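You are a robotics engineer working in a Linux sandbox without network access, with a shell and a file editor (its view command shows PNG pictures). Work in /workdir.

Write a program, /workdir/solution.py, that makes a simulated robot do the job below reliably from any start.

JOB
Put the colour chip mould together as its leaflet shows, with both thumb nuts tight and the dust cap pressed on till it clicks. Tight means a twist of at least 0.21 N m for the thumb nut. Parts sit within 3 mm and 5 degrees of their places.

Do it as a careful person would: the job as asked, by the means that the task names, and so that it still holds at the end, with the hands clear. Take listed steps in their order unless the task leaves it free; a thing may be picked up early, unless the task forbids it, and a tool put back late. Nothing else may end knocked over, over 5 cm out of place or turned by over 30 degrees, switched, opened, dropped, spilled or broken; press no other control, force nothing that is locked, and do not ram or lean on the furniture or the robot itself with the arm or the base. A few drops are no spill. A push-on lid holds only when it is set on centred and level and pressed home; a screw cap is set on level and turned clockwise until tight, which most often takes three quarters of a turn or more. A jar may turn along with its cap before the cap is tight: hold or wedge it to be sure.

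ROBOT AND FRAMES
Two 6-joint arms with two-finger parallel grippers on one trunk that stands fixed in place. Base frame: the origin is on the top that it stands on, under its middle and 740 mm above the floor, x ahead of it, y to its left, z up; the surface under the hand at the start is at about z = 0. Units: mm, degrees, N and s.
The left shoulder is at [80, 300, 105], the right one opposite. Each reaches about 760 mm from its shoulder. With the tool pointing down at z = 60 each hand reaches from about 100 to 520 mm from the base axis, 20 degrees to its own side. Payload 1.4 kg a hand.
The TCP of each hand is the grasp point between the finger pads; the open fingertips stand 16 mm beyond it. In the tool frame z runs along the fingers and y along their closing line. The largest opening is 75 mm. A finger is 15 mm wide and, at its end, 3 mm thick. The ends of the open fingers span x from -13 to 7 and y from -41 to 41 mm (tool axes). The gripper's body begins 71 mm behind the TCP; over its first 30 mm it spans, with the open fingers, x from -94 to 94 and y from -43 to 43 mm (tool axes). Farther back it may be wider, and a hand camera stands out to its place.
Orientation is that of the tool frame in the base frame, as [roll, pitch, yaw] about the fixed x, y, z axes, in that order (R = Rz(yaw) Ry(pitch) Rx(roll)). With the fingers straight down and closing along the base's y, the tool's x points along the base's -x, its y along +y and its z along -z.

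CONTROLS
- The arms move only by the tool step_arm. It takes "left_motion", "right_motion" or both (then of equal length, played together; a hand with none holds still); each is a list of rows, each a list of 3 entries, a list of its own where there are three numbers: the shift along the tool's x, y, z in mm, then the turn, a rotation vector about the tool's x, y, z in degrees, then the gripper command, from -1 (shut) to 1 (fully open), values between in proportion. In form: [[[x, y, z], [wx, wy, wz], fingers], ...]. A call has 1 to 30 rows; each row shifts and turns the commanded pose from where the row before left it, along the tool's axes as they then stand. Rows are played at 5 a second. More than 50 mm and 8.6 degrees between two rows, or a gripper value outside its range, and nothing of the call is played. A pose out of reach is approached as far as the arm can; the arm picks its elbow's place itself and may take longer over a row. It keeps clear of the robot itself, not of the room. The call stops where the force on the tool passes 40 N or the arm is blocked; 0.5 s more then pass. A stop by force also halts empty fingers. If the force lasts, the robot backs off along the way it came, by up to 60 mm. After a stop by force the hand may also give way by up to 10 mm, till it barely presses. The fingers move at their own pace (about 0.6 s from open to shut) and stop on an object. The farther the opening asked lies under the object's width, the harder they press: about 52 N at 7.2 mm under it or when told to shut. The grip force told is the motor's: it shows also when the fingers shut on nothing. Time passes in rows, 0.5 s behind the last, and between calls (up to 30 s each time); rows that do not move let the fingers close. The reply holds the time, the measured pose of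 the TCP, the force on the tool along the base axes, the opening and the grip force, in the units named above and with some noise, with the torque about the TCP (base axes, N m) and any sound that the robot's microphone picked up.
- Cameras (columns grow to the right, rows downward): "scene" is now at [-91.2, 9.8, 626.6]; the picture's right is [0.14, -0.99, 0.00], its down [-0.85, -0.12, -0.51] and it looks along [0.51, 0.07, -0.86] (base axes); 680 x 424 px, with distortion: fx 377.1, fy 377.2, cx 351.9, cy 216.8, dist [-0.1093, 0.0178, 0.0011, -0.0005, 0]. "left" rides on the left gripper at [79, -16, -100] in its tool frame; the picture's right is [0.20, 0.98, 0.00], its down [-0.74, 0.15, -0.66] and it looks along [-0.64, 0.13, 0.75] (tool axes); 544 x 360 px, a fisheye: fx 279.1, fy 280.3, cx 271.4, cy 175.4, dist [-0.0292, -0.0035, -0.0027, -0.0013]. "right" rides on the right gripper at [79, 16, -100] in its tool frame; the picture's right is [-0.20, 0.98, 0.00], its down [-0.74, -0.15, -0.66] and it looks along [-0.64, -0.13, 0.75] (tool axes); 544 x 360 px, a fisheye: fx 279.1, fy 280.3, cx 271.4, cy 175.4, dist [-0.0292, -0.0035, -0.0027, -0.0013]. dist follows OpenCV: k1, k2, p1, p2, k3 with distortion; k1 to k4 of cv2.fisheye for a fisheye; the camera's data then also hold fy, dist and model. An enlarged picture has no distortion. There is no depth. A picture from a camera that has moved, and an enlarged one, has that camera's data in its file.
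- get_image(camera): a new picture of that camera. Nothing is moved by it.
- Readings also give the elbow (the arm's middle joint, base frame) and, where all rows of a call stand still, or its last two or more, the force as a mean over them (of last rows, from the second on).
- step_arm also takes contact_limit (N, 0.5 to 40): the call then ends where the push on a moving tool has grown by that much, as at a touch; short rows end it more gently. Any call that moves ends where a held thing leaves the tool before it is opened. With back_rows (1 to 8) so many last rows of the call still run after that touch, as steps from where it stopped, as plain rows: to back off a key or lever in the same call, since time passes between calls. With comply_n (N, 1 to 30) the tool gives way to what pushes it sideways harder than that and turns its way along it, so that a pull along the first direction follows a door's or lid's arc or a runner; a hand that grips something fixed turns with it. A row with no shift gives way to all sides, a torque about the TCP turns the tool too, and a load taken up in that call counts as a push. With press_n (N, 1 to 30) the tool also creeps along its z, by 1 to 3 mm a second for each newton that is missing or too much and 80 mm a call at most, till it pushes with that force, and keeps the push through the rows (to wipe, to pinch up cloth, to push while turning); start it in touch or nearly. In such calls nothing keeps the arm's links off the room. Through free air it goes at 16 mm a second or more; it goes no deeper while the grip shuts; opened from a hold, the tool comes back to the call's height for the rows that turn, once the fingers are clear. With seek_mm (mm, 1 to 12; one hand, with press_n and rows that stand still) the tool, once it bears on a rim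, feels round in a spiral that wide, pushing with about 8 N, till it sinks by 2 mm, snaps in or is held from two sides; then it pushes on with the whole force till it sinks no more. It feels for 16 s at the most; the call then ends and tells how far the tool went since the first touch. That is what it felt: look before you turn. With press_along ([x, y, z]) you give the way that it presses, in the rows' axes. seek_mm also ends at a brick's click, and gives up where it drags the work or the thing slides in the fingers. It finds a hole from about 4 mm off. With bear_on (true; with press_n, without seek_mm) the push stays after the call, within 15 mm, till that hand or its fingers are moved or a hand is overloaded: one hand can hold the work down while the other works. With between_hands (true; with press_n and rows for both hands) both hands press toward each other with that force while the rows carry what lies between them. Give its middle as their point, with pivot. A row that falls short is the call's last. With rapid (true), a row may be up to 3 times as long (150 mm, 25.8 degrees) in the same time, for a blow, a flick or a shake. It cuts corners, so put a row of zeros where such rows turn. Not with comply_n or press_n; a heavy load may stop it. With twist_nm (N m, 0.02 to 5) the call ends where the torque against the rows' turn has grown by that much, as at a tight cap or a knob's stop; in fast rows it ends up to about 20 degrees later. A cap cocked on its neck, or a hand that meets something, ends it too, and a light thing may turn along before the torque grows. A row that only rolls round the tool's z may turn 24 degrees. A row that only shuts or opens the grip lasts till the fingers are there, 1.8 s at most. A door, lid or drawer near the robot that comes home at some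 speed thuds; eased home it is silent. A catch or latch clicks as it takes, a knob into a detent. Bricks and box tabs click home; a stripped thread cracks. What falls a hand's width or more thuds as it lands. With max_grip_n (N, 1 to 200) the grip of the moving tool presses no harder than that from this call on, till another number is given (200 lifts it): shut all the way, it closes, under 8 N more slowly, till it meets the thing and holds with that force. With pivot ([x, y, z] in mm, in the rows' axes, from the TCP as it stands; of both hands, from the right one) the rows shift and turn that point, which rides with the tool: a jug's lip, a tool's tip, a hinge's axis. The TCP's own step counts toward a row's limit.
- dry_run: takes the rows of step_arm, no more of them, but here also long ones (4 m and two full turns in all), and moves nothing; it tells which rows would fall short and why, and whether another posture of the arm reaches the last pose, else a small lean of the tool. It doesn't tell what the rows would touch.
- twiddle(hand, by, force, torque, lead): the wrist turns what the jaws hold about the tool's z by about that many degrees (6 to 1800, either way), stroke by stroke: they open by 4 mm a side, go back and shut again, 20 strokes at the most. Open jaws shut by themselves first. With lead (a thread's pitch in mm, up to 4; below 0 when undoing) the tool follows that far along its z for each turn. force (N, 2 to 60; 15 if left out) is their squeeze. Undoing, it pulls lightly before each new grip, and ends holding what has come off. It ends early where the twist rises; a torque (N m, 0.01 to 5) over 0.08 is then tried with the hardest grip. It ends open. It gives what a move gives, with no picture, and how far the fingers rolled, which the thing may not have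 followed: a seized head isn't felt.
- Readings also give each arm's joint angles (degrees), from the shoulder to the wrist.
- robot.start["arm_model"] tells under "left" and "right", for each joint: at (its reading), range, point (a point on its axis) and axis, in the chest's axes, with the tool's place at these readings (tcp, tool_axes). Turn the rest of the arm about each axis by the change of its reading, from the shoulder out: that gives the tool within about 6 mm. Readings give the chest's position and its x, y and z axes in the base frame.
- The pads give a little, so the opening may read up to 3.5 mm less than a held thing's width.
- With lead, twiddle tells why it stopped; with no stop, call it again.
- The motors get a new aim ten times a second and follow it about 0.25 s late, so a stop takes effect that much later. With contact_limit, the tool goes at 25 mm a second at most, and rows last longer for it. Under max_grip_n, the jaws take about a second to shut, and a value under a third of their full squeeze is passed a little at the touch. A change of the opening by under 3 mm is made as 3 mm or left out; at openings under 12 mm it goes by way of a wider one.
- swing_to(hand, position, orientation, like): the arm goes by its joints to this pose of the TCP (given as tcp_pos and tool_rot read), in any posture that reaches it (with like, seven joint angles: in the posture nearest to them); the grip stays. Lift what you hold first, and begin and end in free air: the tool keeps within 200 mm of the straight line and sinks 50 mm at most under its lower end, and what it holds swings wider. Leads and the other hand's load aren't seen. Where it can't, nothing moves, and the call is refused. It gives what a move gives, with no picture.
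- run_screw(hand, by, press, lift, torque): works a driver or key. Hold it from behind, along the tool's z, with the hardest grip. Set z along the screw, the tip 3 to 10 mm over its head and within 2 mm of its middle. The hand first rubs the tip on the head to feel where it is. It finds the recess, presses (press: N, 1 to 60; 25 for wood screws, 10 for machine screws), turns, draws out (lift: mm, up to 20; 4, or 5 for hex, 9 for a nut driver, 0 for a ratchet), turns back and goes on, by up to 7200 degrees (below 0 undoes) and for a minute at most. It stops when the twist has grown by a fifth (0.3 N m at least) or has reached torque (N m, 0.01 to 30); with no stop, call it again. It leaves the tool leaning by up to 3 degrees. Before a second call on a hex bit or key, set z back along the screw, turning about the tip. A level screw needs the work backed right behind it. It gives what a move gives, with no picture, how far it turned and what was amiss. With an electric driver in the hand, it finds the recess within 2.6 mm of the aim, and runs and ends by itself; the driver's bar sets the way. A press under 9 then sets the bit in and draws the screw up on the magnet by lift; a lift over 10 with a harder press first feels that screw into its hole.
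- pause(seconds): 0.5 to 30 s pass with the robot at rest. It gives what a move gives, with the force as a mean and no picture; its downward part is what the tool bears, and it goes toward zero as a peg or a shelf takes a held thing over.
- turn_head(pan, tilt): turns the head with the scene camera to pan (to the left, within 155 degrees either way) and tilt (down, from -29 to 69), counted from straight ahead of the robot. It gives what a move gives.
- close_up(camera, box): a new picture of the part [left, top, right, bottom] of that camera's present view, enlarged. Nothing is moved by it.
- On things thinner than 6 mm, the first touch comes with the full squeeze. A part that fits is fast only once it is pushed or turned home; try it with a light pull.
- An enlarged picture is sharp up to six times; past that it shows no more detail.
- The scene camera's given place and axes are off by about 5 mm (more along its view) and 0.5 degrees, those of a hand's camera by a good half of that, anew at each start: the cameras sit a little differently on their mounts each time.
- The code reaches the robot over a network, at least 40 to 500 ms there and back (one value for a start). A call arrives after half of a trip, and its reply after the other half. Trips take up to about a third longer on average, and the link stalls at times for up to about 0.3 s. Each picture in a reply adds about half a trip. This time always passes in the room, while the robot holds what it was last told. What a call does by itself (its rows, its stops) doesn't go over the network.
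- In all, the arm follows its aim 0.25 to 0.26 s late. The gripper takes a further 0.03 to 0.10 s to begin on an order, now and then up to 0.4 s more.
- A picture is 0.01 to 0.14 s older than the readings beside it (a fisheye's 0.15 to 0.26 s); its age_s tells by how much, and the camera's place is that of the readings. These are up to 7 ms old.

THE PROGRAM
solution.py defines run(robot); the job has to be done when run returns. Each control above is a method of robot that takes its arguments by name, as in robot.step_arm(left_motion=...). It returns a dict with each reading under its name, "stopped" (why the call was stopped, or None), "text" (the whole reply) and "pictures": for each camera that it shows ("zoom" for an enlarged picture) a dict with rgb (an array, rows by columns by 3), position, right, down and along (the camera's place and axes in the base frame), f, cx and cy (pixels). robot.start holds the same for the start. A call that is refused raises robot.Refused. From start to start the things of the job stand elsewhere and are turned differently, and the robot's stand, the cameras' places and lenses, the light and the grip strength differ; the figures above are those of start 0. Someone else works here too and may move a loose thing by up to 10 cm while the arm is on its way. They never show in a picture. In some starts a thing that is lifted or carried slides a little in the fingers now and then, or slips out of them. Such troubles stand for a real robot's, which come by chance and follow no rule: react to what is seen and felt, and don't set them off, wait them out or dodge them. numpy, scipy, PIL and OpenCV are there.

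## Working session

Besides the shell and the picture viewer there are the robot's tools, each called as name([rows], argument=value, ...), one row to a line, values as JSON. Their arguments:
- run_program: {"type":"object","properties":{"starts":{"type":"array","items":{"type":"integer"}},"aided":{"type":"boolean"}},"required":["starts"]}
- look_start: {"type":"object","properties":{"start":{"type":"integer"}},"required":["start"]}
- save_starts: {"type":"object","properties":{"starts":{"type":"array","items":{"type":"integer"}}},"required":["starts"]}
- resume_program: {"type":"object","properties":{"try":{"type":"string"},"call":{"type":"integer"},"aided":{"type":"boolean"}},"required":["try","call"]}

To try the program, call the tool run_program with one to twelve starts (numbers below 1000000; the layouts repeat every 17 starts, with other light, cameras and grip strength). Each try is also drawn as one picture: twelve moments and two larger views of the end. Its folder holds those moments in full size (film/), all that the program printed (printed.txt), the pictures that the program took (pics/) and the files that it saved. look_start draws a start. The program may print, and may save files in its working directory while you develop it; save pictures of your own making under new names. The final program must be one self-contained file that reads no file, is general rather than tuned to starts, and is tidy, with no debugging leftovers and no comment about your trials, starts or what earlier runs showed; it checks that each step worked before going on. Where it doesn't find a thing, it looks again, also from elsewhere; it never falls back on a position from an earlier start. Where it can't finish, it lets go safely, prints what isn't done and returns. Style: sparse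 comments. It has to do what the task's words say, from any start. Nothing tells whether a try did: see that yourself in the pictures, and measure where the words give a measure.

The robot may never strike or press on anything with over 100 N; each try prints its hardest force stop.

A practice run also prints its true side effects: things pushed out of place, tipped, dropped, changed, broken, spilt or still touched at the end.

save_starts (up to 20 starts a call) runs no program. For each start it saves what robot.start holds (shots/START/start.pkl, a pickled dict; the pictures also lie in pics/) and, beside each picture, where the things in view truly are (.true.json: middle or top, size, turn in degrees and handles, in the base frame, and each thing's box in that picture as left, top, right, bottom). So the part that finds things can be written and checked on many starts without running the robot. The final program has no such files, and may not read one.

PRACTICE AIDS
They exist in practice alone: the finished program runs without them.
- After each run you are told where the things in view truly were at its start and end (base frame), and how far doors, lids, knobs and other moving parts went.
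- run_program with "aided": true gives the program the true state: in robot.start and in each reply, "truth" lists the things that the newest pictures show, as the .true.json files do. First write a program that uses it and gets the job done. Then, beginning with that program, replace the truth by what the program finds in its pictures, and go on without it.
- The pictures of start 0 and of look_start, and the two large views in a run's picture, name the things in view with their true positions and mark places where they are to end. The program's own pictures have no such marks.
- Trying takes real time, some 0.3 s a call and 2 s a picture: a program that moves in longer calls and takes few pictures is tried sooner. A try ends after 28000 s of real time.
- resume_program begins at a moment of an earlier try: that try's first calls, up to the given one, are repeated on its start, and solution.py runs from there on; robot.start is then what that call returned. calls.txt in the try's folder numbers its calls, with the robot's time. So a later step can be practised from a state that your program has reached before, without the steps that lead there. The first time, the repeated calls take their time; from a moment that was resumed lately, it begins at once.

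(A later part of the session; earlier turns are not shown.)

```bash
cd /workdir && grep -n '"""' solution.py | cut -c1-190 | head -150; tail -60 solution.py
```

```text
1:"""Assembles the colour chip mould with two arms, guided by edge models of its parts.
4:"""
19:    """A step did not work."""
51:    """A tool's pose, raised in the plane between its fingers; next to an arm's foot it backs out along them."""
82:    """The shortest turn that takes direction a to direction b."""
101:    """A convex body."""
118:        """Which of the points X lie behind this body, seen from eye."""
127:    """The edges that a thing shows and the convex bodies that it is made of."""
160:        """A convex turned body; profile lists (radius, height, weight of that rim)."""
179:        """Rows of point, direction and weight for the edges that are seen from eye."""
202:    """The distance between shapes a and b at poses A and B, or the limit if it is more."""
221:    """A kind of thing, with the turns that leave it alike, the ways it may lie and the ways to grip it.
224:    """
264:        """The angle between two poses of such a part, apart from turns that leave it alike."""
291:    """The head's pole and the feet of the arms."""
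365:    """The hand in the tool's frame: two fingers, the body, the wrist and the camera."""
392:    """Pixels of points that are given in the camera's frame."""
407:    """Products of a picture's slopes along x and y, summed over its colours."""
413:    """A picture, its camera, and the bodies that may hide things in it."""
432:        """The direction to a pixel of an enlarged picture."""
436:        """The point at height z that is seen behind or before this one."""
452:        """A mask of where these convex bodies, given by their corners, lie in the picture."""
463:        """The convex outlines at height z of the large patches of a colour on the table, the largest first."""
474:        """Pixels round which sharp edges of several directions crowd within the mask, the clearest first."""
489:        """Pixels to a mm at a point, or amid several."""
512:        """Pixels, normals and weights of outline rows; edges seen end-on count less."""
520:        """Offsets along each normal and how clear an edge peaks there (0 to 1)."""
534:        """How clear an edge lies near each pixel of the shrunk picture, for twelve normals."""
549:    """Covariance of a twist of T from standard deviations along and about the outer axes."""
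555:    """A pose, how much of its outline is borne out (0 to 1), and what the pictures alone say of it."""
563:    """A bonus or penalty: a lying guide pin has faint sides, but bright streaks along it that end with it."""
579:    """Moves the pose T, whose edges may be off by some mm, till they lie on those of the view."""
604:    """Starts a middling fit anew from near by, since it may have caught the wrong one of two close rims."""
612:    """The two best (score, pose) pairs when the shape is slid up to reach mm across the view."""
640:    """Likely poses of a part that lies about as in one of the guesses, up to reach mm from it; six lead."""
650:    """The best fit that the hits lead to; in doubt an upright one, or one that lies like the favourite fit."""
673:    """One Kalman filter over the errors of arms and cameras and the poses of things."""
686:        """Keeps that share of what is known of the slots and adds a fresh covariance."""
693:        """Where the thing should appear, the Jacobian of that pose and its covariance."""
706:        """The best fit of a thing near where it is expected."""
744:    """Something with an uncertain pose, either in the room or riding on a hand or another thing."""
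771:        """Corners of its convex bodies, but for the board that things lie on and the pole that the head is on."""
780:    """The scene camera."""
807:    """Kinematics of one arm, from the robot's own model of it."""
826:        """The tool's pose, a point on each joint and each joint's axis."""
862:        """Rough torque of the arm's own weight on each joint, N m."""
871:    """An arm with its camera. T is where the tool truly is; read and aim are in the motors' terms."""
930:        """Corners of convex bodies that hold the links and the hand."""
939:        """About the joint readings at which the tool truly stands at T; takes arrays of poses too."""
948:        """What the motors read when the tool truly stands at T."""
956:        """Whether the robot finds these legs, and then these poses, in reach and clear of itself."""
966:        """Plays rows through these aims; raises Failed if the arm is stopped."""
988:        """Goes through the poses in free air and checks that the tool has come along."""
1000:        """Goes straight to T and makes up for sag and friction."""
1013:        """An enlarged picture that holds these points, as far as the camera sees them."""
1026:    """One pick and place: the tool stands at part.T @ take, then at goal @ leave."""
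1034:    """Finds the cheapest chain of grips that brings a part to a seat, by way of free spots if need be."""
1051:        """What the hand's nearness to its upper arm and to the stand costs at this pose and above it."""
1060:        """Whether the robot would take the hand to this pose and on to more; near itself it is asked."""
1068:        """Which of the poses lie within so many mm and degrees of T."""
1073:        """What reach, lean and nearness to the floor cost at these tool poses."""
1090:        """What the things around cost at this tool pose, and the opening that fits between them."""
1103:        """The first move toward a seat, if there is a way; seats and rests are poses."""
1136:        """Rough costs by state, by turn that leaves the part alike, and by arm and grip."""
1152:        """The cheapest route from state 0 as (state, way of gripping) pairs, and its cost."""
1170:        """The best arm, if any, and its pose with the fingertips behind a part that is to go this way."""
1187:        """The lowest way to the goal that keeps clear of the room and of the robot, else the nearest to that."""
1209:        """Legs of tool poses to the goal, with the shoulder tipped back and the elbow opened on the way."""
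1224:    """A part is not where it was believed to be."""
1232:    """The fingers have not found a part, which may still lie there."""
1236:    """Knows the things in the room and finds them."""
1261:        """The bolster and the parts that sit on it."""
1276:        """Notes in the view what may hide this thing."""
1281:        """Fits the thing where it is expected and learns from it if the picture bears it out."""
1290:        """The height of the highest top that lies under a point."""
1298:        """The heights that a part may rest at here: the top under the point, and the bottom of the pocket."""
1304:        """Takes the part to be at T, but resting on what lies under it."""
1325:        """All the ways that a part may lie on that floor and be seen at this point; at a ledge it may be tipped."""
1335:        """Shifts the board and the leaflet to where a hand's camera sees the board's edges."""
1346:        """Finds from close by how a loose part lies, and whether a missing one lies near it."""
1366:        """Whether a fit has clear edges and the right colour, and isn't just the robot or one of the others."""
1373:        """A mask of where the robot itself shows."""
1378:        """Which of the points a view shows from well above, with a margin of so many pixels."""
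1388:        """Points all over the table, and the odds that a missing part lies at each."""
1400:        """Points, each with the floor under it, where edges of this kind's colour are not yet explained."""
1418:        """Fits of this kind with their views, the best first; places that have misled before count less."""
1447:        """Adds the missing parts of this kind that the views show; unless strict, also on or before other things."""
1458:        """Close-ups from the head that cover the table round the board."""
1463:        """Scans the sharpest close-ups of all that the tiles leave unexplained."""
1472:        """Finds the bolster with all that it carries."""
1496:        """Notes the heaps of cloth beside the board as mounds."""
1507:        """A few places on the board that lie well clear of everything."""
1521:        """Short free shifts of a part along the top that it lies on, first those that end farthest from everything."""
1535:    """A place for a part on what fills another seat.
1539:    """
1555:        """The pose in this seat that is nearest to the part's."""
1565:    """Takes parts and sets them into their seats."""
1585:        """Parks all arms but this one."""
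1591:        """Brings the arm's camera over the point, lower and steeper if need be; tells whether it could."""
1607:        """The arm, if any, whose camera has been brought over the point, or else a little nearer to the board."""
1614:        """Learns the errors of the arm and its camera from the fingers and the bolster."""
1630:        """Poses on free spots of the board to put the part down in; from the tipped ones it falls onto a face."""
1642:        """The next move for a part; if the robot refuses poses, one arm may be in the other's way."""
1650:        """Looks at the part from close by and settles on a way to grip it."""
1677:        """Pushes a part that no grip fits, if possible to a place where one does; tells whether it could."""
1688:        """Pushes the part along with shut fingers, which the robot lets nearer to itself than open ones."""
1733:        """Finds how the part now lies in the fingers."""
1742:        """The tool's pose that brings its load to the goal."""
1758:        """Lowers the load toward the tool's pose T till it bears on something."""
1774:        """Returns the load to where it was taken; forgets it if it has left the fingers."""
1787:        """Learns from the view where the mould stands, and a host part on it."""
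1796:        """Circles round T to let the load find its way in, and rocks it in case it has wedged."""
1810:        """Presses ever harder and gives way sideways, till a click, the limit of force or the lowest height."""
1821:        """Lowers the load step by step; the soft arm presses with about 0.7 N for each mm that it lags."""
1879:        """Looks whether the part sits that well in the seat, and notes what it finds."""
1894:        """Yields pictures of the thing from several sides."""
1900:        """The arm that best points down the z axis of T, its pose there, and how far it can roll either way."""
1919:    """A thumb nut on its stud, and the arm's hold on it."""
1931:        """Checks that the nut has come down as far as it was turned."""
1943:        """Winds the nut down, and tightens it if asked to."""
1998:        """Turns in small steps till the twist is well over what is asked, or nearly so and the fingers slip."""
2039:        """Parks the arms and turns the head to the board."""
2073:        """Looks whether a missing part has fallen into this seat."""
2086:        """Looks for a missing part with the head, then with the hands, first where no camera has seen the table."""
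2112:        """Takes a part to be loose again, wherever it now seems to be."""
2132:        """Frees the hands after a mishap and finds what has gone astray."""
2150:        """Brings a part of this kind one move nearer to one of the seats."""
2177:        """Checks that all parts set so far are still in their seats."""
2193:        """Winds both nuts nearly home before either is tightened, so that the plate stays level."""
2201:        """Presses the bush or the cap home with the shut fingers, and on its high side while it leans."""
2209:            """The way that the part leans, if it does; a cap that is still loose is pressed in the middle."""
2233:        """What is to be done next, in the leaflet's order, and the way to do it."""
            arm.go(at(2), 0.7)
            self.bear_down(arm, at, 20 if self.clicked else 31, arm.force)
            self.clicked |= arm.snapped and part.kind is CAP
            arm.trace([at(30)], 8)
            lean = look()
            if not lean.any():
                return

    def next_step(self):
        """What is to be done next, in the leaflet's order, and the way to do it."""
        nuts = [seat for seat in self.seats if seat.kind is NUT]
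        if not self.base.part:
            return 'finding the kit', self.survey
        for arm in self.arms:
            if arm not in self.calibrated:
                return f'learning the errors of the {arm.name} arm', lambda: self.calibrate(arm)
        for seat in self.seats:
            if seat.kind is BUSH and self.turns < 4:
                return f'turning the thumb nuts, round {self.turns + 1}', lambda: self.screw_down(nuts)
            if seat.kind is PLATE and not self.reviewed:
                return 'checking the parts under the top plate', self.review
            if not seat.part:
                seats = [other for other in self.seats if other.kind is seat.kind and not other.part]
                return f'setting in the {seat.kind.name}', lambda: self.install(seat.kind, seats)
        if not self.clicked:
            return 'pressing the dust cap on', lambda: self.press(seat.part, seat)

    def build(self):
        tries, trouble = Counter(), None
        while step := self.next_step():
            name, action = step
            tries[name] += 1
            if tries[name] > 40:
                raise Failed(f'{name} and all after it ({trouble})')
            try:
                if trouble:
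                    trouble = self.recover(trouble)
                else:
                    action()
                    self.attempt = None
            except Exception as failure:
                trouble = failure

    def withdraw(self):
        self.free_hands()
        self.use(None)


def run(robot):
    job = Job(robot)
    try:
        job.build()
        print('The mould is together, its nuts are tight and the cap has clicked.')
    except Failed as trouble:
        print('Not done:', trouble)
    for _ in range(3):
        try:
            return job.withdraw()
        except Exception as trouble:
            print('The hands are not parked:', trouble)
```

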